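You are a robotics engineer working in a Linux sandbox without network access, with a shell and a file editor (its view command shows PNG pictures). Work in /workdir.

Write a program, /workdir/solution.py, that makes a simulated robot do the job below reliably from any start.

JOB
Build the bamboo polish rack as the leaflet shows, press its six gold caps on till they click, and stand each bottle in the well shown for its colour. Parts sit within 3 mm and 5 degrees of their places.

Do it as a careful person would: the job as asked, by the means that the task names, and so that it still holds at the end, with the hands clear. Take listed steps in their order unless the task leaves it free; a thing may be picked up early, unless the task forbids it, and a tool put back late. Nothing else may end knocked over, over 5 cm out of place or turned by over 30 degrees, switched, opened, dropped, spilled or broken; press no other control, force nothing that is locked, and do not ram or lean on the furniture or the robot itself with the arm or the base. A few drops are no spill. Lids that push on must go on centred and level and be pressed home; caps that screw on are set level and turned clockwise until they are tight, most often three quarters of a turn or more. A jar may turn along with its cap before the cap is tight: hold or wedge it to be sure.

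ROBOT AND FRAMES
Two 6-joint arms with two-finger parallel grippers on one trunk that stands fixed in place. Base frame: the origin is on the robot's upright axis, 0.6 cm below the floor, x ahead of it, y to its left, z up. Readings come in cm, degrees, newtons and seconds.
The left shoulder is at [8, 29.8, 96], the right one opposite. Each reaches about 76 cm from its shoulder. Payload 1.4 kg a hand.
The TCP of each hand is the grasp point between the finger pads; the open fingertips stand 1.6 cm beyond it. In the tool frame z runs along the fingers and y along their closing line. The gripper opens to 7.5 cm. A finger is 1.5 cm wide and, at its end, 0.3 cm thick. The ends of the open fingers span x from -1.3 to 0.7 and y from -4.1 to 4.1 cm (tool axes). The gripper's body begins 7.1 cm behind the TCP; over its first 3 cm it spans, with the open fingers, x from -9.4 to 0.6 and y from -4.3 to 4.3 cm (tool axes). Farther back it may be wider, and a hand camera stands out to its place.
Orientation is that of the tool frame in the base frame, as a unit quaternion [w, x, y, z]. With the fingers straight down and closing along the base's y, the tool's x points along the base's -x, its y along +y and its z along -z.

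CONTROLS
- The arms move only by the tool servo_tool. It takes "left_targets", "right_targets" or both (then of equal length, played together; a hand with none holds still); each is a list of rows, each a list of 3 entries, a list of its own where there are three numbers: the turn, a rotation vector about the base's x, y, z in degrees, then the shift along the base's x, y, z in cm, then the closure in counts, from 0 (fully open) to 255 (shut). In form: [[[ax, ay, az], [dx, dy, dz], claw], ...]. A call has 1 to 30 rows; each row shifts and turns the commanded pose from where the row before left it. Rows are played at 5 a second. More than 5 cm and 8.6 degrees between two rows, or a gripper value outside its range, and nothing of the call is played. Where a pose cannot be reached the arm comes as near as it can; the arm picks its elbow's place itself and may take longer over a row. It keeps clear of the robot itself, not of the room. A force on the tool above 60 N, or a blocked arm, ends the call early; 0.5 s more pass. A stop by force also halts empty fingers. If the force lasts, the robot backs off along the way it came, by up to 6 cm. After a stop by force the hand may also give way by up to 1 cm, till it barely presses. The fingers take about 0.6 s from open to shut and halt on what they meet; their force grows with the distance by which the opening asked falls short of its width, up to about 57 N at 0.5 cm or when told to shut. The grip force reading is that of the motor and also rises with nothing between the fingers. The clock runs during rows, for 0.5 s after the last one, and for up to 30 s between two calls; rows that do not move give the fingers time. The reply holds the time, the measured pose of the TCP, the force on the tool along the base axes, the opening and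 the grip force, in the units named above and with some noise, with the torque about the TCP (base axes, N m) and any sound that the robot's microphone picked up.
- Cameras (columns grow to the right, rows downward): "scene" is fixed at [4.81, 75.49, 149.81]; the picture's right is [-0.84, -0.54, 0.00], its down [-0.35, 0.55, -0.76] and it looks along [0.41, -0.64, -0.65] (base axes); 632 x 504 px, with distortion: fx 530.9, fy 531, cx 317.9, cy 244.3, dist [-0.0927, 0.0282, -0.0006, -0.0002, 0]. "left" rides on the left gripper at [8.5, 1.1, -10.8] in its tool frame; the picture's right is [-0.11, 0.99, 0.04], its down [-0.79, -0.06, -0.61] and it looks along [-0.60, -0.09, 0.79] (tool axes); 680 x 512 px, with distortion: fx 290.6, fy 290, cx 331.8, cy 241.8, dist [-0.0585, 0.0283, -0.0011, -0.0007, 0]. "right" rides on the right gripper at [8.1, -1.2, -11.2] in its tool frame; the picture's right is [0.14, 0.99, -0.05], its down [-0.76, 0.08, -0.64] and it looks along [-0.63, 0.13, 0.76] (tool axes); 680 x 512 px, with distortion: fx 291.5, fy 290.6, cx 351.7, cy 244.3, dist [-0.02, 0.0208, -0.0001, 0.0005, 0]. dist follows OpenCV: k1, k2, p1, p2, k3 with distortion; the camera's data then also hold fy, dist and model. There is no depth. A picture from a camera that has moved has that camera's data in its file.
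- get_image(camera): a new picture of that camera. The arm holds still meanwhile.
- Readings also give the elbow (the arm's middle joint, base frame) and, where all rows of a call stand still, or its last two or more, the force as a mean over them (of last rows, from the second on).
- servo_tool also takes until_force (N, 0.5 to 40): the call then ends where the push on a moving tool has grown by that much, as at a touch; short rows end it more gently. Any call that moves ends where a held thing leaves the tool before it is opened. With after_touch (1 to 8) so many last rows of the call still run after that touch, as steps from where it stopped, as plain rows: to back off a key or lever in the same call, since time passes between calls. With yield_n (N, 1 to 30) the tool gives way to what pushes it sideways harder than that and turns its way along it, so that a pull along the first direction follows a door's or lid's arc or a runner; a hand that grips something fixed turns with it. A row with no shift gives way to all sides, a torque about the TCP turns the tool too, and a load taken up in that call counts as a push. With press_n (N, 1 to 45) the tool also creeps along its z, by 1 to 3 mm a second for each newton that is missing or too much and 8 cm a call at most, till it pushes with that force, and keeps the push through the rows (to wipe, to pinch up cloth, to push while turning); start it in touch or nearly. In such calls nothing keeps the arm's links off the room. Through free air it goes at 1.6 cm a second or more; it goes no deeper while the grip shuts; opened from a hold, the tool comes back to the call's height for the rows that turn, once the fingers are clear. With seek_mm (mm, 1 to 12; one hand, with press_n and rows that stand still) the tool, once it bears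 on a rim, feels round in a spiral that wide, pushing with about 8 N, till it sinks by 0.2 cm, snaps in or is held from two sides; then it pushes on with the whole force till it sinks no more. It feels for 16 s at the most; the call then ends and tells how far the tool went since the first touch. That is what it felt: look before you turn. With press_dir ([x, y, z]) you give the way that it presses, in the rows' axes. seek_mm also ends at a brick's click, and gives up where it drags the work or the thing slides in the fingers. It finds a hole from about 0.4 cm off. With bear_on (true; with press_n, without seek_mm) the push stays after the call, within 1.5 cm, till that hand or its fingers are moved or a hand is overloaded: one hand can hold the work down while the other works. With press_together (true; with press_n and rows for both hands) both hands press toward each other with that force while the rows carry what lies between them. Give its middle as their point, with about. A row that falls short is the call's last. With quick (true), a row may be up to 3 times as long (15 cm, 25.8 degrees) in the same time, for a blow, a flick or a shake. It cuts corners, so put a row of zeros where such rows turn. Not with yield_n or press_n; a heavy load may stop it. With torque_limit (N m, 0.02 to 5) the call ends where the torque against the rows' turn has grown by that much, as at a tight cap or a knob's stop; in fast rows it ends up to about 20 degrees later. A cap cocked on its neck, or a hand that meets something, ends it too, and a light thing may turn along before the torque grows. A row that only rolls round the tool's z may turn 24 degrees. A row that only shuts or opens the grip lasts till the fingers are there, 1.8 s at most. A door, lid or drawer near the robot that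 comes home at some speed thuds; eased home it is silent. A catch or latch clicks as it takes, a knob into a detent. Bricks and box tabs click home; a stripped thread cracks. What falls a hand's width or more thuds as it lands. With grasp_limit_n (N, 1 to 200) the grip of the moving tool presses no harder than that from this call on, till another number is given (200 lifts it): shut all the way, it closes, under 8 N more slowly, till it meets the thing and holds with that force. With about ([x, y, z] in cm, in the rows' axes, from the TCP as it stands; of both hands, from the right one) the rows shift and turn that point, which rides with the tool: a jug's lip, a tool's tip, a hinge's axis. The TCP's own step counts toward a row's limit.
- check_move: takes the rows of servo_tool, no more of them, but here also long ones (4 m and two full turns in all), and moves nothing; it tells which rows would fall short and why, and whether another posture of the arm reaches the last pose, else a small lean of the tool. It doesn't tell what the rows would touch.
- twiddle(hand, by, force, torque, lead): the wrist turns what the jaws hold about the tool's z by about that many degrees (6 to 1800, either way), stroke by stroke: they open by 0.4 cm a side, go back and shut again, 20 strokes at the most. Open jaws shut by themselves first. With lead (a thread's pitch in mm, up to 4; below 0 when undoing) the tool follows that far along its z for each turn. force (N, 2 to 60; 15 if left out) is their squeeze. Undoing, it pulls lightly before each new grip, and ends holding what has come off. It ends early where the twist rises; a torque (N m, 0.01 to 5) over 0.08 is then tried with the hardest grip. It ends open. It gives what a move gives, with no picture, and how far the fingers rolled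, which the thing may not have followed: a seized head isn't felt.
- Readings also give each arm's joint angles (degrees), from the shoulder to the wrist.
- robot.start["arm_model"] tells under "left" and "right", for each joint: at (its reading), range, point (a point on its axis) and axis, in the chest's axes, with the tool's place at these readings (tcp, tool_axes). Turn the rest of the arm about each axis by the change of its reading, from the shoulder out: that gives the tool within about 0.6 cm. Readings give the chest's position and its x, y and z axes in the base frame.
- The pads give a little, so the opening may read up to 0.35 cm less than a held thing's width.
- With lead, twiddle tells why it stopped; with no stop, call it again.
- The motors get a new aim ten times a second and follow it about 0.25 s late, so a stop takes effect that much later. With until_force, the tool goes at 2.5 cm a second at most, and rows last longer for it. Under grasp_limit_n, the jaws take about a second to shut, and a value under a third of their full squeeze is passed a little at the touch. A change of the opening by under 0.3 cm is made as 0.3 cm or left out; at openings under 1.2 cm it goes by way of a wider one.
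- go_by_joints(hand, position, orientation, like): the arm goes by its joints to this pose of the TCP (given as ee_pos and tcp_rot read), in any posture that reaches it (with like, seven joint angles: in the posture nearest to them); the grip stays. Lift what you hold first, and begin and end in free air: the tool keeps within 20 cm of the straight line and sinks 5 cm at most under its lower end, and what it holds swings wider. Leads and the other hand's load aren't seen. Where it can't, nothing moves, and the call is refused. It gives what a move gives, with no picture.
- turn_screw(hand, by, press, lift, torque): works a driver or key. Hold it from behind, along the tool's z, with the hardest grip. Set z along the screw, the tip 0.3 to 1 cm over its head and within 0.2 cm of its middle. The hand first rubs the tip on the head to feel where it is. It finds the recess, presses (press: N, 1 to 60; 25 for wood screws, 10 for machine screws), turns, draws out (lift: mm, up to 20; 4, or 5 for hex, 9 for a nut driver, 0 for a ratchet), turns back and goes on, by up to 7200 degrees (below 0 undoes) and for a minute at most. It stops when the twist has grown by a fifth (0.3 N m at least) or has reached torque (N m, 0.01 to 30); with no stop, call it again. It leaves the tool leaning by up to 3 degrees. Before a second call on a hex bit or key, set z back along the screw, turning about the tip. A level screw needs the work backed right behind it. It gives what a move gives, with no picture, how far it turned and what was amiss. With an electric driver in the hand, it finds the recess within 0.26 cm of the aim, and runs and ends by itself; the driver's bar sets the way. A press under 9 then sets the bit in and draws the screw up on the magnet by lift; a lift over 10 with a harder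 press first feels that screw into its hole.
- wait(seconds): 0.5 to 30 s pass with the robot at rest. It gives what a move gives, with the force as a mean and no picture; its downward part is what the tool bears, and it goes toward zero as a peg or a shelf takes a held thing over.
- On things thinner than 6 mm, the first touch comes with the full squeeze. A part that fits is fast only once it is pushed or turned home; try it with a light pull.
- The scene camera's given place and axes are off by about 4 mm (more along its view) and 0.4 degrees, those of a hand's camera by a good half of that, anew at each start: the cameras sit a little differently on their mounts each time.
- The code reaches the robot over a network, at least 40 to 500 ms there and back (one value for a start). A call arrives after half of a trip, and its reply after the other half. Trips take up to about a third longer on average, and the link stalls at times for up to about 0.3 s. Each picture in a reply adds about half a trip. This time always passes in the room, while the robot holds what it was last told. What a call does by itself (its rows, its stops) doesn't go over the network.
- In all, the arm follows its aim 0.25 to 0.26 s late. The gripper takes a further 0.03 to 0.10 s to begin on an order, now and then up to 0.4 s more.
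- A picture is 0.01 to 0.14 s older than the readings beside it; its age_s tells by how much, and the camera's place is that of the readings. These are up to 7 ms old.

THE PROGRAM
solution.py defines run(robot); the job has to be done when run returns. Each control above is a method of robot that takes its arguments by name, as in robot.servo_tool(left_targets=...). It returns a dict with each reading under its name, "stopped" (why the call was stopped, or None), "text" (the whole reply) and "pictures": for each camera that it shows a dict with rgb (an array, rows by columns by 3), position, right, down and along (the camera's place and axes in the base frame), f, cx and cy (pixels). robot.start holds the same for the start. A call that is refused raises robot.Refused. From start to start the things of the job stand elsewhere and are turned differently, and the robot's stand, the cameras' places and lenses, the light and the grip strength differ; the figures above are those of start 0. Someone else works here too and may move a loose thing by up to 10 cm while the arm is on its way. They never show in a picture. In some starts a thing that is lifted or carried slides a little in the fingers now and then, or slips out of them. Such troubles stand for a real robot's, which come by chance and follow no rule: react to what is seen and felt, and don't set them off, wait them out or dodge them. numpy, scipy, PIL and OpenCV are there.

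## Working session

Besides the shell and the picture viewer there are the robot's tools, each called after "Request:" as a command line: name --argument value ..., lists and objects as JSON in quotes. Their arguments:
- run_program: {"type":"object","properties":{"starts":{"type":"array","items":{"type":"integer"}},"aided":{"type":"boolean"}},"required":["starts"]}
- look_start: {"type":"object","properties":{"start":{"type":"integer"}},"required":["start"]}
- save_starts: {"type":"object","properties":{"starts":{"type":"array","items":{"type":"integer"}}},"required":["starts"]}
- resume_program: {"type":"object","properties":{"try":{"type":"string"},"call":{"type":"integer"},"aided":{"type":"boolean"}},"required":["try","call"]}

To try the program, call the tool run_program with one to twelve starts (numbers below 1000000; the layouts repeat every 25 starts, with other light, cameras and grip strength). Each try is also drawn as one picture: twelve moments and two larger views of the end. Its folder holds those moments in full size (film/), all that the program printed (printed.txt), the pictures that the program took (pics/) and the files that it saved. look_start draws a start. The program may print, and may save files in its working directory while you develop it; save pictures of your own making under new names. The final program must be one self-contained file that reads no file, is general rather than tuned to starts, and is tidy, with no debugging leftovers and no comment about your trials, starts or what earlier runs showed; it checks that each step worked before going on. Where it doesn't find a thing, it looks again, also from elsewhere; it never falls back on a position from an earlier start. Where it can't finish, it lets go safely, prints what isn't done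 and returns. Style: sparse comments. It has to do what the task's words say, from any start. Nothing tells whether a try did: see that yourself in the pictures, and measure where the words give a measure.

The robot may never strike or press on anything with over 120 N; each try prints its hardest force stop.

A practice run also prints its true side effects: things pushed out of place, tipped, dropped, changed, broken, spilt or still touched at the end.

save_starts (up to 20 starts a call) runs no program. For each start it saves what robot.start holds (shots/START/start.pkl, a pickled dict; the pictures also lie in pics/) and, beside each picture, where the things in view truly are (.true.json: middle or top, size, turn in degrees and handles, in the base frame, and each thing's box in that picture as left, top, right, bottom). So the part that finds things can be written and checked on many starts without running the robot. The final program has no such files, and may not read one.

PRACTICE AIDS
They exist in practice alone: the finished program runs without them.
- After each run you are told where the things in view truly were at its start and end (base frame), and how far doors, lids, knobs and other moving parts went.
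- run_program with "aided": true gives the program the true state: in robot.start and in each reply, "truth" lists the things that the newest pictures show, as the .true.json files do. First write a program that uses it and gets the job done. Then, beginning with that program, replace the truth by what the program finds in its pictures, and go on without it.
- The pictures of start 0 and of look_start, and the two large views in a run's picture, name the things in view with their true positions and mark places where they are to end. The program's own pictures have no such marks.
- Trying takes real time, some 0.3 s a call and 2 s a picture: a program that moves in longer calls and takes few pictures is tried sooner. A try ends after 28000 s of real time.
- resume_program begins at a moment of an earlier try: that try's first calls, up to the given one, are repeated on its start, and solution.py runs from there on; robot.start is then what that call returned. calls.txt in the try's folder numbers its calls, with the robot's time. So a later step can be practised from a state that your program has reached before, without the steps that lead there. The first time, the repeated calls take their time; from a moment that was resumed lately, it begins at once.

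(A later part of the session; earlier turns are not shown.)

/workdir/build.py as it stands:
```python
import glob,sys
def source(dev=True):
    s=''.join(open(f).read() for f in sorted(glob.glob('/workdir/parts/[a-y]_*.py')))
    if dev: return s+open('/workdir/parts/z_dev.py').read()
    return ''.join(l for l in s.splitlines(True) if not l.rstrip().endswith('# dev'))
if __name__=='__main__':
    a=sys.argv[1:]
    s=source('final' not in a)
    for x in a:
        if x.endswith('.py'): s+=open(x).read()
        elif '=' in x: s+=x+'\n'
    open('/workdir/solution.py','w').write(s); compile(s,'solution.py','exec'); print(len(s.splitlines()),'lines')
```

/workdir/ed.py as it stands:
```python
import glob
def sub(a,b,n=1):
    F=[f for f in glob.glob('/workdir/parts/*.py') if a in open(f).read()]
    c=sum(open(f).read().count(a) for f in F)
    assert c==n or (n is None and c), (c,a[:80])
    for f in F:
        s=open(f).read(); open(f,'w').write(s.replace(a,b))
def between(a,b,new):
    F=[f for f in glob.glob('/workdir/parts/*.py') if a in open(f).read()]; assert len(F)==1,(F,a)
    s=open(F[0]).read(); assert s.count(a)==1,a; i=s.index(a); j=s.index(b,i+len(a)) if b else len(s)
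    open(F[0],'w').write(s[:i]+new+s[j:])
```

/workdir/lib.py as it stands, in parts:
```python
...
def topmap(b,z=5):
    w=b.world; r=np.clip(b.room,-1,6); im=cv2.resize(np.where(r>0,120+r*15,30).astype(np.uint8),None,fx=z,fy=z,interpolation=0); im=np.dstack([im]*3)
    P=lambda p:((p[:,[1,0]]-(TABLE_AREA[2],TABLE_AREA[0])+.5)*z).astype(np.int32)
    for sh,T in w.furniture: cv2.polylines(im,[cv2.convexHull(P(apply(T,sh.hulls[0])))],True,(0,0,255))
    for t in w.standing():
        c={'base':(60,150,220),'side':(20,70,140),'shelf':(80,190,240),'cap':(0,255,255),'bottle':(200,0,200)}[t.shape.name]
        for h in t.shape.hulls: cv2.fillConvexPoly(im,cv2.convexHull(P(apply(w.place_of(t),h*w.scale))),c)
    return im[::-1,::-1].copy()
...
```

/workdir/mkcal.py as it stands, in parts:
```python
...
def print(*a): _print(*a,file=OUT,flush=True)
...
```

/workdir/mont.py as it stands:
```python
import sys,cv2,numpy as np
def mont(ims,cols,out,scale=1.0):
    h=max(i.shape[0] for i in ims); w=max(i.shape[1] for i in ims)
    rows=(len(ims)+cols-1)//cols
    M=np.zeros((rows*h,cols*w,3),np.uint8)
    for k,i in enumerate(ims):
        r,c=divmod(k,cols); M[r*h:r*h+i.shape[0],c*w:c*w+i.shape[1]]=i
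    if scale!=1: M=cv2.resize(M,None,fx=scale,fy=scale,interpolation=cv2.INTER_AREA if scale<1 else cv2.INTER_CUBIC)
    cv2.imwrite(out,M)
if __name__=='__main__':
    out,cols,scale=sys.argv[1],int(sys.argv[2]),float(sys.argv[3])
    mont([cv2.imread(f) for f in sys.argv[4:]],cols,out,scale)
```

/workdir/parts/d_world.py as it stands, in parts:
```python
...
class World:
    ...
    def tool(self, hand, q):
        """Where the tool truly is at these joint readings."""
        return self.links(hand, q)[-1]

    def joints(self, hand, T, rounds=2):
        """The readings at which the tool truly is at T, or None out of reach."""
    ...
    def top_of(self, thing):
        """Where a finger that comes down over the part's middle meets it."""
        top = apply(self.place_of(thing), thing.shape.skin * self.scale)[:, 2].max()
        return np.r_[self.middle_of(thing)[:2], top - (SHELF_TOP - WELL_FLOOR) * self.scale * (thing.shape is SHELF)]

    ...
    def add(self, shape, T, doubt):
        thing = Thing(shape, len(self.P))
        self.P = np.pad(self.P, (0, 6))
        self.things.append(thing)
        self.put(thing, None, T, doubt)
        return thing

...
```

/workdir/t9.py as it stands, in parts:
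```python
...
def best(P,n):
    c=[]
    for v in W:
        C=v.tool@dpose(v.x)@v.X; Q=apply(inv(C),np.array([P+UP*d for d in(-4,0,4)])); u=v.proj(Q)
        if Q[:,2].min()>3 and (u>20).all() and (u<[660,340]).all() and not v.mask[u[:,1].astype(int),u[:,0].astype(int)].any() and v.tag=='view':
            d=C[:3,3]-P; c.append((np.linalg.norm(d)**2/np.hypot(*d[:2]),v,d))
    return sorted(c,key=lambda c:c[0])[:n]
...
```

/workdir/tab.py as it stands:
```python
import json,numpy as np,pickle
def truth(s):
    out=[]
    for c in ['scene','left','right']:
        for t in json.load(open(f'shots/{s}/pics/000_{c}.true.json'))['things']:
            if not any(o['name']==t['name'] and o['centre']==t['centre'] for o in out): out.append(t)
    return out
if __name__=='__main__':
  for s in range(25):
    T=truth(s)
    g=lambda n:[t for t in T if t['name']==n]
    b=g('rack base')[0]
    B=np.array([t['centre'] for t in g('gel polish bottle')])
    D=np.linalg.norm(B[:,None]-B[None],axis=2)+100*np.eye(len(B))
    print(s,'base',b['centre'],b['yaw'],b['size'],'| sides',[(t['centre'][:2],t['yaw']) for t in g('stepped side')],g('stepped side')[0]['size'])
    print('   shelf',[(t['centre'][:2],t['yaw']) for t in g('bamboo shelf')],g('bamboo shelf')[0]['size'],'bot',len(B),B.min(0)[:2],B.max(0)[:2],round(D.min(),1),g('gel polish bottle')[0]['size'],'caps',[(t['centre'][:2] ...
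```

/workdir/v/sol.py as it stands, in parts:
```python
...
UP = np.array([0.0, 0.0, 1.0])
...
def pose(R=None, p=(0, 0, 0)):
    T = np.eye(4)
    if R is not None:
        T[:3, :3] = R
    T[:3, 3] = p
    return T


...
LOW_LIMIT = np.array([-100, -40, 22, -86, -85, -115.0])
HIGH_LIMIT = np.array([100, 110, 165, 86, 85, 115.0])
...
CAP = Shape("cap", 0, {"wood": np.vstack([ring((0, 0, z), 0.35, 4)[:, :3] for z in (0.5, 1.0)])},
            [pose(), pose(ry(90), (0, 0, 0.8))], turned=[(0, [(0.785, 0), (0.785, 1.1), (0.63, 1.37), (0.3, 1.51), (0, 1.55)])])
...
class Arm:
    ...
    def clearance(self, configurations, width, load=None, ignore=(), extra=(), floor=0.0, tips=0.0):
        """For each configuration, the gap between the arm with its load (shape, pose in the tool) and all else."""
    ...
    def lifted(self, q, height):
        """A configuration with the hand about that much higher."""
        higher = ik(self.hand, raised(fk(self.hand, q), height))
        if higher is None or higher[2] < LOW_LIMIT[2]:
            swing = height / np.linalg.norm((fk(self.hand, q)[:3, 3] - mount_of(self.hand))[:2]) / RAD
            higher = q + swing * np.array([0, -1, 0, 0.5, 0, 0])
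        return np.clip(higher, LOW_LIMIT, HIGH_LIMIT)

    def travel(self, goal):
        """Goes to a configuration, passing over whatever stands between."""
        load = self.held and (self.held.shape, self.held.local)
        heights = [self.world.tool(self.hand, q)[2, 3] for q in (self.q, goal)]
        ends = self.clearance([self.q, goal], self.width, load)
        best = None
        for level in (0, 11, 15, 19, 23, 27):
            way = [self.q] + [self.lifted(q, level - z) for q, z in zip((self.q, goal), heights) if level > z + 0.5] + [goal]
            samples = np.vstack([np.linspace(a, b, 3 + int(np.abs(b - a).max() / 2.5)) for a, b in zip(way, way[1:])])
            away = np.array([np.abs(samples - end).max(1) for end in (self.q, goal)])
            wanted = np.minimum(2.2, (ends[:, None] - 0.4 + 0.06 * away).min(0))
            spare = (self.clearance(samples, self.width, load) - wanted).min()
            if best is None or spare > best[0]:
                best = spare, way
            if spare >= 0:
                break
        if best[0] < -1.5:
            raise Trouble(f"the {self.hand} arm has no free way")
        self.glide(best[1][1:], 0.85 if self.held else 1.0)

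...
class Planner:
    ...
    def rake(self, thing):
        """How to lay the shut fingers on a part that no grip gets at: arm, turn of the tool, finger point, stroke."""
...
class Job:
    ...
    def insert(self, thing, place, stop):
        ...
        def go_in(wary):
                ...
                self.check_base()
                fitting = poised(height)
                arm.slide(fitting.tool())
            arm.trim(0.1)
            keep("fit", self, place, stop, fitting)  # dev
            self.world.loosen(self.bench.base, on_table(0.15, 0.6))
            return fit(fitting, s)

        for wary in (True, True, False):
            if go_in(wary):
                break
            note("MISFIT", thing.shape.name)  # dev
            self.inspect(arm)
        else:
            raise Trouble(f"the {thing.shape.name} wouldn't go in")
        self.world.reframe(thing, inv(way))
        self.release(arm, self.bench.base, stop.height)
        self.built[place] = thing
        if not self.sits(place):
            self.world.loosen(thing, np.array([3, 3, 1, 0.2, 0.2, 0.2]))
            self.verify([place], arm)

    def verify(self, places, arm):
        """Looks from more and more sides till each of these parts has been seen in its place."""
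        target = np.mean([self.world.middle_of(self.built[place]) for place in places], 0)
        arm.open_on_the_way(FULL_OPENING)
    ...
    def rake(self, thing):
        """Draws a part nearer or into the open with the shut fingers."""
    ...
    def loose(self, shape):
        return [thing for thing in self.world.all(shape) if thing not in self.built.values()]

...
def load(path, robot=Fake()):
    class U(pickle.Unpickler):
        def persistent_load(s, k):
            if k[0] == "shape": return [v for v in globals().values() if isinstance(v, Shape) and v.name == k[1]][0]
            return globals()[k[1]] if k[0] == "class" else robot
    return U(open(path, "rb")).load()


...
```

```bash
cd /workdir && cat lib.py | head -60; cat t56.py | head -40
```

```text
import build,pickle,time,glob,json,os,sys
open('/workdir/v/sol.py','w').write(build.source()); sys.path.insert(0,'/workdir/v')
import sol
from sol import *
from mont import mont
from tab import truth
np.set_printoptions(precision=2,suppress=True,linewidth=170)
def calls(run):
    L=[]
    with open(f'{run}/calls.pkl','rb') as f:
        try:
            while 1: L.append(pickle.load(f))
        except EOFError: return L
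_P={}
def picfile(run,n,c=None):
    if n==0: return f'{run}/pics/000_{c}.png'
    if run not in _P:
        N=[c[0] for c in calls(run) if c[1]=='get_image']
        _P[run]=dict(zip(N,sorted(glob.glob(f'{run}/pics/*.png'),key=lambda f:int(os.path.basename(f).split('_')[0]))[-len(N):]))
    return _P[run][n]
def withpics(run,n,r):
    return dict(r,pictures={c:dict(p,rgb=cv2.imread(picfile(run,n,c))[...,::-1].copy()) for c,p in r['pictures'].items()})
class Replay:
    class Refused(Exception): pass
    def __init__(s,run,n=0):
        s.run=run; s.L={c[0]:c for c in calls(run)}; DEV['n']=n; s.start=withpics(run,n,s.L[n][3]) if n==0 else s.L[n][3]
    def __getattr__(s,name):
        def call(**kw):
            DEV['n']+=1; n,nm,k,r=s.L[DEV['n']]; assert nm==name,(n,nm,name)
            return withpics(s.run,n,r)
        return call
def topmap(b,z=5):
    w=b.world; r=np.clip(b.room,-1,6); im=cv2.resize(np.where(r>0,120+r*15,30).astype(np.uint8),None,fx=z,fy=z,interpolation=0); im=np.dstack([im]*3)
    P=lambda p:((p[:,[1,0]]-(TABLE_AREA[2],TABLE_AREA[0])+.5)*z).astype(np.int32)
    for sh,T in w.furniture: cv2.polylines(im,[cv2.convexHull(P(apply(T,sh.hulls[0])))],True,(0,0,255))
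    for t in w.standing():
        c={'base':(60,150,220),'side':(20,70,140),'shelf':(80,190,240),'cap':(0,255,255),'bottle':(200,0,200)}[t.shape.name]
        for h in t.shape.hulls: cv2.fillConvexPoly(im,cv2.convexHull(P(apply(w.place_of(t),h*w.scale))),c)
    return im[::-1,::-1].copy()
def swatch(tones):
    t=np.array(tones); c=np.exp(np.c_[-t[:,1],0*t[:,0],t[:,0]]); c=c/c.max(1,keepdims=True)*np.exp(t[:,2:])*130
    return cv2.resize(np.clip(c,0,255).astype(np.uint8).reshape(3,3,3),None,fx=25,fy=25,interpolation=0)
def tracks(run,first=None):
    """per servo call: n, hand, commanded joints per row, reached joints before and after"""
    C=(calls(first[0])[:first[1]+1] if first else [])+calls(run)[1 if first else 0:]; cmd={h:read_pose(C[0][3],h) for h in SIGN}; last=C[0][3]; out=[]
    for n,name,kw,r in C[1:]:
        if name!='servo_tool': continue
        for h in SIGN:
            if h+'_targets' in kw:
                Q=[ik(h,cmd[h])]
                for a,d,c in kw[h+'_targets']: cmd[h]=pose(rot(a)@cmd[h][:3,:3],cmd[h][:3,3]+d); Q.append(ik(h,cmd[h]))
                if all(q is not None for q in Q): out.append((n,h,np.array(Q),ik(h,read_pose(last,h)),ik(h,read_pose(r,h))))
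        last=r
    return out
def viewof(run,n,w,width=None):
    C={c[0]:c for c in calls(run)}; r=withpics(run,n,C[n][3]); h,p=next(iter(r['pictures'].items()))
    k=n
    while C[k][1]=='get_image': k-=1
    v=View(h,p,ik(h,camera_pose(p)@inv(w.brackets[h])),C[k][3][h+'_grip_width']); w.locate(v); return v
def crop(im,c,z,r=(340,256)):
from lib import *
sol.note=lambda *a:None
job=load('runs/048_start73/state/260_step.pkl')[0]; w=job.world; p=job.planner
rng=np.random.default_rng(1)
for shape,place in ((CAP,(CAP,2,-1)),(BOTTLE,(BOTTLE,2,2))):
  for th in w.all(shape)[:6]:
    T0=th.local
    for k in range(3):
        R=rx(180) if k==0 and shape is CAP else rz(rng.uniform(0,360))@ry(90)
        th.local=pose(R,T0[:3,3]*(1,1,0)); th.local=raised(th.local,-apply(th.local,shape.skin*w.scale)[:,2].min())
        if shape is BOTTLE and p.room_for(th,th.local[None])[0]<0: continue
        t=time.time(); out=[]
        for i in range(4):
            try: a,b,final=p.carry(th,job.seat(place))
            except Trouble as e: out.append(str(e)); break
            if not a: out.append('RAKE/ROOM'); break
            out.append((a.arm.hand[0],round(180-lean_of(a.hold.tool)),round(float(a.cost),1),round(float(b.cost),1),round(lean_of(b.T))))
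            if final: break
            th.local=b.T
        print(shape.name,T0[:2,3].round(),round(lean_of(R)),out,round(time.time()-t,1))
    th.local=T0
```

```bash
cd /workdir && ./fl 049_start67 325 470 140 | cut -c1-200; head -c 1200 runs/049_start67/calls.txt
```

```text
[329] grip 1.44 1.54 58.2
[340] at [-0.19 0.07 -0.06] [-0.22 0.12 0.06] F [1.4, 0.5, 1.2] 
[343] seated [-0.13 0.19 -0.1 -0.19 0.18 0.06] 0.65
[343] CARRY cap 16 [0, -1] right tilt 34 [0. 0. 1.13] 0.01 1.56 True
[345] before grip 1.0 0.01
[348] grip 1.44 1.54 58.5
[358] TEXT ['heard: snap']
[358] at [ 0.36 0.33 -0.07] [-0.22 0.21 -0.03] F [0.4, 2.2, 1.2] 
[361] seated [ 0.44 0.3 0.04 -0.2 0.17 -0.03] 0.93
[361] CARRY cap 17 [0, 1] right tilt 47 [0. 0. 1.15] 0.29 0.01 False
[363] before grip 0.88 0.04
[366] grip 1.44 1.54 58.2
[371] at [-0.13 0.32 -0.28] [-0.22 -0.16 -0.05] F [1.3, 0.6, 3.0] 
[374] CARRY cap 17 [0, 1] right tilt 12 [0. 0. 1.01] 0.03 0.85 True
[376] before grip 0.42 0.13
[376] TROUBLE a part isn't where it was
[383] refound scores [(1.3414659044507962)]
[383] refound cap 17 [ 57.59 -26.07 0.69] [ 57.25 -25.95 0.09] 0.5 [([56.9, -26.1, 75.8], 0)]
[389] refound posture [0.9 0. ] 0.68 0 [([56.9, -26.1, 75.8], 0)]
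[389] CARRY cap 17 [0, 1] right tilt 12 [0. 0. 1.01] 0.03 0.85 True
[391] before grip 1.0 0.04
[393] grip 1.44 1.54 57.8
[401] at [-0.3 -0.61 0.33] [ 0.08 -0.03 0.06] F [-1.9, -0.8, 0.7] 
[404] seated [-0.17 -0.72 0.26 0.01 -0.09 0.05] 0.73
[413] TEXT ['heard: snap']
[414] press right 0 20 [2.2, 0.4, 21.3] 6.01 True
[425] TEXT ['heard: snap']
[426] press right 0 20 [-3.9, -2.9, 17.6] 6.26 True
[436] TEXT ['heard: snap']
[437] press right 0 20 [-3.1, -1.8, 19.2] 6.29 True
[456] press left 0 52 [-0.4, -0.2, 50.6] 13.2 False
1 3.0 s servo_tool
2 4.6 s servo_tool
3 4.7 s get_image
4 6.7 s servo_tool
5 6.8 s get_image
6 6.9 s get_image
7 9.3 s servo_tool
8 9.3 s get_image
9 11.4 s servo_tool
10 11.4 s get_image
11 13.8 s servo_tool
12 13.9 s get_image
13 16.7 s servo_tool
14 16.8 s get_image
15 18.6 s servo_tool
16 18.6 s get_image
17 20.7 s servo_tool
18 20.7 s get_image
19 23.1 s servo_tool
20 23.2 s get_image
21 25.2 s servo_tool
22 25.2 s get_image
23 27.1 s servo_tool
24 28.6 s servo_tool
25 28.7 s get_image
26 31.1 s servo_tool
27 31.2 s get_image
28 33.2 s servo_tool
29 33.3 s get_image
30 35.9 s servo_tool
31 35.9 s get_image
32 38.2 s servo_tool
33 38.2 s get_image
34 40.0 s servo_tool
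35 40.1 s get_image
36 42.1 s servo_tool
37 42.2 s get_image
38 44.4 s servo_tool
39 44.5 s get_image
40 61.3 s servo_tool
41 61.3 s get_image
42 63.3 s servo_tool
43 63.4 s get_image
44 65.7 s servo_tool
45 65.8 s get_image
46 68.5 s servo_tool
47 68.6 s get_image
48 70.8 s servo_tool
49 70.9 s get_image
50 73.5 s servo_tool
51 73.5 s get_image
52 76.1 s servo_tool
53 76.2 s get_image
54 78.2 s servo_tool
55 78.3 s get_image
56 82.2 s servo_tool
57 85.5 s servo_tool
58 85.6 s get_image
59 87.6 s servo_tool
60 87.
```

```bash
cd /workdir && cat > t57.py <<'E'
from lib import *
sol.note=lambda *a:None
job=load('runs/049_start73/state/440_step.pkl')[0]; w=job.world; p=job.planner
th=min(job.loose(CAP),key=job.remoteness)
arm,R,touch,stroke=p.rake(th)
goal=arm.joints(pose(R,w.top_of(th)+3*UP-R@touch))
print(arm.q,goal,LOW_LIMIT,HIGH_LIMIT)
heights=[w.tool(arm.hand,q)[2,3] for q in (arm.q,goal)]
ends=arm.clearance([arm.q,goal],3); print(heights,ends,arm.clearance([goal],0),arm.width)
for level in (0,11,15,19,23,27):
    way=[arm.q]+[arm.lifted(q,level-z) for q,z in zip((arm.q,goal),heights) if level>z+.5]+[goal]
    samples=np.vstack([np.linspace(a,b,3+int(np.abs(b-a).max()/2.5)) for a,b in zip(way,way[1:])])
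    print(level,arm.clearance(samples,arm.width).round(1))
cv2.imwrite('v/m.png',topmap(job.bench))
E
python3 t57.py
```

```text
[-10.45 -11.97 117.27  74.47  -0.04 -10.57] [ 11.24  72.06  63.16 -18.69   4.16 -84.38] [-100.  -40.   22.  -86.  -85. -115.] [100. 110. 165.  86.  85. 115.]
[np.float64(22.70677870797185), np.float64(5.196528739173999)] [3.   1.41] [2.73] 3.02
0 [3.  3.  3.  3.  3.  3.  2.9 2.4 2.  1.6 1.3 1.  0.8 0.6 0.4 0.3 0.2 0.1 0.1 0.2 0.2 0.4 0.5 0.7 1.  1.3 1.6 2.  2.3 2.8 3.  3.  3.  3.  3.  3.  3.  2.5 1.9 1.4]
11 [3.  3.  3.  3.  3.  3.  2.7 2.3 1.8 1.5 1.1 0.9 0.6 0.4 0.3 0.2 0.2 0.2 0.2 0.3 0.5 0.7 0.9 1.2 1.5 1.9 2.3 2.8 3.  3.  3.  3.  3.  3.  3.  3.  3.  3.  3.  3.  3.  2.6
 1.4]
15 [3.  3.  3.  3.  3.  3.  2.6 2.1 1.7 1.3 1.  0.7 0.5 0.4 0.2 0.2 0.2 0.2 0.3 0.5 0.7 1.  1.3 1.6 2.1 2.5 3.  3.  3.  3.  3.  3.  3.  3.  3.  3.  3.  3.  3.  3.  3.  1.4]
19 [3.  3.  3.  3.  3.  2.9 2.3 1.9 1.4 1.1 0.8 0.5 0.4 0.2 0.2 0.2 0.3 0.4 0.6 0.9 1.2 1.6 2.1 2.6 3.  3.  3.  3.  3.  3.  3.  3.  3.  3.  3.  3.  3.  3.  3.  3.  2.9 1.4]
23 [3.  3.  3.  3.  3.  2.9 2.4 1.9 1.5 1.1 0.8 0.6 0.4 0.3 0.2 0.2 0.3 0.4 0.6 0.9 1.2 1.6 2.1 2.6 3.  3.  3.  3.  3.  3.  3.  3.  3.  3.  3.  3.  3.  3.  3.  3.  3.  3.
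 3.  2.8 1.4]
27 [3.  3.  3.  3.  3.  3.  3.  3.  3.  3.  3.  3.  2.9 2.4 1.9 1.5 1.1 0.8 0.6 0.4 0.3 0.2 0.2 0.3 0.4 0.7 0.9 1.3 1.7 2.1 2.6 3.  3.  3.  3.  3.  3.  3.  3.  3.  3.  3.
 3.  3.  3.  3.  3.  3.  3.  3.  3.  3.  3.  2.8 1.4]
```

```bash
cd /workdir && cat > e1.py <<'E'
from ed import *
sub('''        for level in (0, 11, 15, 19, 23, 27):
            way = [self.q] + [self.lifted(q, level - z) for q, z in zip((self.q, goal), heights) if level > z + 0.5] + [goal]
            samples = np.vstack([np.linspace(a, b, 3 + int(np.abs(b - a).max() / 2.5)) for a, b in zip(way, way[1:])])
''','''        for swing, level in itertools.product(("meanwhile", "first", "last"), (0, 11, 15, 19, 23, 27)):
            a, b = (self.lifted(q, level - z) if level > z + 0.5 else q for q, z in zip((self.q, goal), heights))
            way = [self.q, a, {"meanwhile": a, "first": np.r_[b[0], a[1:]], "last": np.r_[a[0], b[1:]]}[swing], b, goal]
            way = way[:1] + [b for a, b in zip(way, way[1:]) if b is not a]
            samples = np.vstack([np.linspace(a, b, 3 + int(np.abs(b - a).max() / 2.5)) for a, b in zip(way, way[1:])])
''')
sub('''            spare = (self.clearance(samples, self.width, load) - wanted).min()
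            if best is None or spare > best[0]:
''','''            spare = (self.clearance(samples, self.width, load) - wanted).min()
            if best is None or spare > best[0] + 0.3 * (swing != "meanwhile"):
''')
sub('''        for wary in (True, True, False):
            if go_in(wary):''','''        clicks = arm.clicks
        for wary in (True, True, False):
            if go_in(wary):''')
sub('''            self.verify([place], arm)

    def verify(''','''            self.verify([place], arm)
        if thing.shape is CAP and arm.clicks > clicks:
            self.done.add((self.press, place))

    def verify(''')
E
python3 e1.py && cat >> t57.py <<'E'
arm.glide=lambda way,pace:print(np.array(way))
t=time.time(); arm.travel(goal); print(time.time()-t)
E
python3 t57.py | tail -5; ./fl 049_start63 40 200 150 | cut -c1-200
```

```text
27 [3.  3.  3.  3.  3.  3.  3.  3.  3.  3.  3.  3.  2.9 2.4 1.9 1.5 1.1 0.8 0.6 0.4 0.3 0.2 0.2 0.3 0.4 0.7 0.9 1.3 1.7 2.1 2.6 3.  3.  3.  3.  3.  3.  3.  3.  3.  3.  3.
 3.  3.  3.  3.  3.  3.  3.  3.  3.  3.  3.  2.8 1.4]
[[ 11.24 -11.97 117.27  74.47  -0.04 -10.57]
 [ 11.24  72.06  63.16 -18.69   4.16 -84.38]]
0.16558551788330078
[66] base move [47.29 5.06] -78.56 [(([40.29, 3.06]), (-94.5578603183515))] ['bottle'] 2.99
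[66] ASIDE bottle left [32.97 15.62] [34. 22.]
[68] before grip 0.93 0.02
[70] grip 1.47 1.51 57.8
[75] at [-0.03 0.03 -0.1 ] [-0.02 -0.08 0.05] F [-2.1, 0.3, 1.4] 
[80] before grip 1.0 0.01
[86] grip 1.68 1.7 58.1
[94] dragged left [42.24 3.55] -91.35 0.94
[94] base move [42.24 3.55] -91.35 [(([40.24, 3.55]), (-91.35267404157953))] [] 1.82
[96] before grip 1.0 0.02
[101] grip 1.68 1.7 58.4
[109] dragged left [41.14 3.82] -90.5 0.94
[109] base move [41.14 3.82] -90.5 [(([40.14, 3.82]), (-98.49523187506254))] [] 1.8
[111] before grip 1.0 0.02
[116] grip 1.68 1.7 57.7
[124] dragged left [40.39 4.17] -95.58 0.94
[124] CARRY side 4 [1] left tilt 0 [0. 2.24 3.6 ] 0.5 0.21 False
[126] before grip 0.93 0.02
[128] grip 1.11 1.17 57.8
[129] TEXT DROP side [53.75, 31.28, 86.54]
[129] TROUBLE the left arm was stopped: dropped
[137] refound scores [(1.2151127722899546)]
[137] refound side 4 [54.32 33.23 12.77] [54.18 33.21 0.24] 1.18 [([54.0, 33.0, 79.5], 0)]
[137] CARRY side 4 [1] left tilt 0 [0. 2.24 3.6 ] 1.11 0.21 False
[139] before grip 0.9 0.07
[141] grip 1.11 1.17 57.7
[146] at [-0.18 -0.23 0.11] [-0. -0.09 -0.09] F [-4.7, 1.1, 1.3] 
[149] CARRY side 4 [1] left tilt 20 [0. 2.24 3.6 ] 0.35 0.7 True
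[151] before grip 0.93 0.03
[154] grip 1.11 1.17 57.7
[163] at [-5.89 0.56 -0.37] [-0.05 -0.49 0.1 ] F [7.3, -7.1, -1.3] 
[164] at [0.32 0.3 0.22] [-0.11 0.23 0.12] F [5.6, -5.9, -1.7] 
[167] seated [ 0.84 0.46 0.14 -0.07 0.16 0.02] 0.94
[167] CARRY side 5 [-1] left tilt 20 [0. 4.87 6.22] 0.22 0.28 False
[172] before grip 0.96 0.0
[176] grip 4.8 4.87 58.0
[179] TEXT DROP side [48.02, 25.47, 93.53]
[179] TROUBLE the left arm was stopped: dropped
[186] refound scores [(1.2369945862502632)]
[186] refound side 5 [45.94 30.08 17.37] [47.43 31.43 0.44] 89.75 [([42.7, 32.8, 74.7], 90)]
[186] RAKE side [42.82 32.99 1.13] 30.0 [0.6 0. 1.6]
[188] before grip 0.89 0.03
```

```bash
cd /workdir && ls runs/049_start63/state | tail -30 | tr '\n' ' '; ./fl 049_start63 186 400 60 | cut -c1-200 | grep -v "refound scores"; sed -n 60,100p lib.py; cat parts/b_shapes.py | sed -n 60,135p
```

```text
548_search.pkl 562_search.pkl 577_search.pkl 591_search.pkl 606_search.pkl 607_step.pkl 621_search.pkl 635_search.pkl 649_search.pkl 666_search.pkl 680_search.pkl 697_search.pkl 711_search.pkl 712_step.pkl 729_search.pkl 744_search.pkl 759_search.pkl 774_search.pkl 789_search.pkl 806_search.pkl 822_search.pkl 823_step.pkl 840_search.pkl 858_search.pkl 875_search.pkl 890_search.pkl 907_search.pkl 924_search.pkl 941_search.pkl 944_end.pkl [186] refound side 5 [45.94 30.08 17.37] [47.43 31.43 0.44] 89.75 [([42.7, 32.8, 74.7], 90)]
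[186] RAKE side [42.82 32.99 1.13] 30.0 [0.6 0. 1.6]
[188] before grip 0.89 0.03
[201] refound side 5 [40.66 28.46 0.46] [47.07 30.97 0.6 ] 89.99 [([42.4, 32.3, 74.7], 90)]
[201] RAKE side [42.51 32.43 1.12] 30.0 [0.6 0. 1.6]
[203] before grip 0.91 0.03
[217] refound side 5 [40.31 27.94 0.47] [46.64 30.08 0.56] 90.01 [([41.9, 31.4, 74.7], 90)]
[217] RAKE side [42.02 31.48 1.13] 30.0 [0.6 0. 1.6]
[219] before grip 0.93 0.03
[231] refound side 5 [46.26 34.17 0.48] [49.88 31.72 0.58] 90.28 [([45.2, 33.1, 74.7], 90)]
[231] RAKE side [45.28 33.21 1.14] 28.0 [0.6 0. 1.6]
[233] before grip 0.9 0.02
[246] refound side 5 [40.29 32.8 0.49] [49.6 31.82 0.55] 89.99 [([44.9, 33.1, 74.7], 90)]
[246] RAKE side [44.97 33.22 1.15] 28.0 [0.6 0. 1.6]
[248] before grip 0.93 0.02
[260] refound side 5 [39.98 32.79 0.5 ] [49.46 31.86 0.57] 89.94 [([44.7, 33.1, 74.7], 90)]
[260] RAKE side [44.82 33.21 1.16] 28.0 [0.6 0. 1.6]
[262] before grip 0.93 0.03
[274] refound side 5 [39.84 32.79 0.51] [49.35 31.86 0.5 ] 89.94 [([44.6, 33.1, 74.7], 90)]
[274] RAKE side [44.66 33.21 1.15] 28.0 [0.6 0. 1.6]
[276] before grip 0.93 0.02
[288] refound side 5 [39.66 32.78 0.51] [49.23 31.89 0.52] 90.03 [([44.4, 33.1, 74.7], 90)]
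[288] TROUBLE a side couldn't be brought to its place
[289] RAKE side [44.53 33.2 1.17] 30.0 [0.6 0. 1.6]
[291] before grip 0.89 0.02
[303] refound side 5 [40.42 30.34 0.52] [48.21 31.46 0.46] 89.44 [([43.3, 32.1, 74.7], 90)]
[303] RAKE side [43.41 32.19 1.14] 30.0 [0.6 0. 1.6]
[305] before grip 0.91 0.04
[318] refound side 5 [41.15 27.72 0.5 ] [47.11 30.03 0.53] 89.97 [([42.2, 30.0, 74.7], 90)]
[318] RAKE side [42.3 30.11 1.13] 28.0 [0.6 0. 1.6]
[320] before grip 0.94 0.01
[332] refound side 5 [37.97 32.6 0.5 ] [47.05 30.08 0.57] 90.0 [([42.2, 30.0, 74.7], 90)]
[332] RAKE side [42.24 30.14 1.16] 28.0 [0.6 0. 1.6]
[334] before grip 0.95 0.02
[347] refound side 5 [37.91 32.62 0.51] [46.99 30.11 0.59] 89.98 [([42.1, 30.0, 74.7], 90)]
[347] RAKE side [42.18 30.16 1.19] 28.0 [0.6 0. 1.6]
[350] before grip 0.94 0.03
[364] refound side 5 [37.84 32.65 0.51] [47. 30.1 0.54] 90.26 [([42.1, 30.0, 74.7], 90)]
[364] RAKE side [42.16 30.17 1.17] 28.0 [0.6 0. 1.6]
[366] before grip 0.94 0.02
[380] refound side 5 [37.82 32.65 0.51] [46.95 30.14 0.61] 90.19 [([42.1, 30.0, 74.7], 90)]
[380] RAKE side [42.15 30.17 1.19] 28.0 [0.6 0. 1.6]
[382] before grip 0.95 0.02
[394] refound side 5 [37.81 32.65 0.52] [46.96 30.14 0.52] 90.06 [([42.0, 30.1, 74.7], 90)]
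[394] TROUBLE a side couldn't be brought to its place
def crop(im,c,z,r=(340,256)):
    im=cv2.copyMakeBorder(im,r[1],r[1],r[0],r[0],0); x,y=np.clip((np.array(c)*z).astype(int),0,(680*z,512*z)); return im[y:y+2*r[1],x:x+2*r[0]]
        found = [self.edges]
        for foot, profile in self.turned:
            sight = unit(eye - foot - UP * profile[:, 1].mean())
            across = unit([-sight[1], sight[0] + 1e-6, 0])
            k = np.diff(profile[:, 1]).argmax()
            for side in (-across, across):
                found.append(line(*(foot + r * side + z * UP for r, z in profile[k:k + 2])))
            count = int(3 + 4 * profile[k, 0]) if len(self.turned) > 1 else 11
            a = (np.arange(2 * count)[:, None] + 0.5) * np.pi / count
            out = np.cos(a) * across + np.sin(a) * np.cross(sight, across)
            flat = np.hypot(out[:, 0], out[:, 1])
            r, z = profile[(np.c_[flat, out[:, 2]] @ profile.T).argmax(1)].T
            found.append(np.c_[foot + np.c_[out[:, :2] * (r / flat)[:, None], z], np.cross(out, sight)])
        found = np.vstack(found)
        return found[:, :3], found[:, 3:]

    def blocks(self, points, eye):
        """Which points have this shape between them and the eye."""
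        start = points[:, None] - self.centres
        way = (eye - points)[:, None] + 1e-9
        halves = self.halves - np.where(self.is_round, 0.15 * self.halves[:, 0], 0.03)[:, None]
        halves[self.is_round, 2] -= 0.2 * self.halves[self.is_round, 0]
        a, b = (-halves - start) / way, (halves - start) / way
        enter, leave = np.maximum(np.minimum(a, b).max(2), 0), np.minimum(np.maximum(a, b).min(2), 1)
        nearest = np.clip(-(start * way)[..., :2].sum(2) / (way[..., :2] ** 2).sum(2), enter, leave)
        passes = np.linalg.norm((start + nearest[..., None] * way)[..., :2], axis=2) > halves[:, 0]
        return ((leave > enter) & ~(passes & self.is_round)).any(1)

    def distance(self, points):
        d = np.abs(points[:, None] - self.centres)
        d[:, self.is_round, 0] = np.hypot(d[:, self.is_round, 0], d[:, self.is_round, 1])
        d[:, self.is_round, 1] = 0
        d -= self.halves
        return (np.linalg.norm(np.maximum(d, 0), axis=2) + np.minimum(d.max(2), 0)).min(1)


def make_side():
    outline, boxes, pegs, core = [(-0.6, 7.5, 0), (-0.6, -7.5, 0)], [], [], []
    for y, top in zip(ROW_Y, STEP_TOP):
        outline += [(-0.6, y - 2.5, top), (-0.6, y + 2.5, top)]
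        boxes.append(((-0.6, y - 2.5, 0), (0.6, 7.5, top)))
        pegs.append((y, [(PEG_RADIUS, top), (PEG_RADIUS, top + PEG_HEIGHT - 0.1), (PEG_RADIUS - 0.1, top + PEG_HEIGHT)]))
        core += [(0, y + dy, z) for dy in (-2.2, -0.7, 0.7, 2.2) for z in np.arange(top - 0.3, 1, -2.2)]
        core.append((0, y, top + 1.6))
    lying = [pose(ry(a), (0, 0, 0.6)) for a in (-90, 90)]
    return Shape("side", 360, {"wood": np.array(core)}, [shift(0, 0, HOLDER_TOP), pose()] + lying,
                 boxes, pegs, [prism(outline, (1.2, 0, 0))])


SIDE = make_side()
BASE = Shape("base", 180, {"wood": lattice(np.linspace(-11.2, 11.2, 8), np.linspace(-8.4, 8.4, 6), [1.3])}, [pose()],
             [((-11.8, -9, 0), (11.8, 9, BASE_TOP))], (),
             [prism(oblong(11.8, 9), (0, 0, BASE_TOP))] + [loop(oblong(0.655, 7.56, BASE_TOP, x)) for x in (-SLOT_X, SLOT_X)])
SHELF = Shape("shelf", 180, {"wood": lattice(np.linspace(-10.4, 10.4, 12), (-2, 2), [0.8])}, [pose()],
              [((-10.8, -2.35, 0), (10.8, 2.35, SHELF_TOP))], (),
              [prism(oblong(10.8, 2.35), (0, 0, SHELF_TOP))] + [ring((x, 0, SHELF_TOP), 0.345, 8) for x in (-SLOT_X, SLOT_X)]
              + [ring((x, 0, SHELF_TOP), 1.515, 14) for x in WELL_X])
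CAP = Shape("cap", 0, {"wood": np.vstack([ring((0, 0, z), 0.35, 4)[:, :3] for z in (0.5, 1.0)])},
            [pose(), pose(ry(90), (0, 0, 0.8))], turned=[(0, [(0.785, 0), (0.785, 1.1), (0.63, 1.37), (0.3, 1.51), (0, 1.55)])])
BOTTLE = Shape("bottle", 0, {"dark": np.vstack([ring((0, 0, z), 0.35, 4)[:, :3] for z in (4.3, 5.1)]),
                             "colour": np.vstack([ring((0, 0, z), 1.0, 5)[:, :3] for z in (0.8, 2.0)])},
               [pose(), pose(ry(80), (0, 0, 1.4)), pose(ry(90), (0, 0, 1.4))],
               turned=[(0, [(1.28, 0), (1.43, 0.25), (1.43, 2.9), (1.22, 3.35), (0.8, 3.6)]), (0, [(0.8, 3.85), (0.7, 6.9)])],
               edges=[ring((0, 0, 6.95), 0.56, 8)])
HOLDER_RAILS = Shape("rails", 180, {}, [], [((-1.3, -5.0, -0.5), (1.3, 5.0, 1.1))])


def finger_pieces(width):
    """Convex pieces of the gripper in the tool frame."""
    levels = [(1.6, -0.5, 0.3), (-1.0, -2.3, 0.75), (-5.3, -7.1, 2.4), (-7.1, -8.6, 2.4)]
    pieces = []
    for side in (-1, 1):
        slices = [side * np.array([0, width / 2, 0]) + [(0.6, 0, z), (0.6, side * out, z), (far, 0, z), (far, side * out, z)]
                  for z, far, out in levels]
        pieces += [np.vstack(pair) for pair in zip(slices, slices[1:])]
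    return pieces + [lattice((-9.4, 0.6), (-4.6, 4.6), (-6.2, -10.5))]
```

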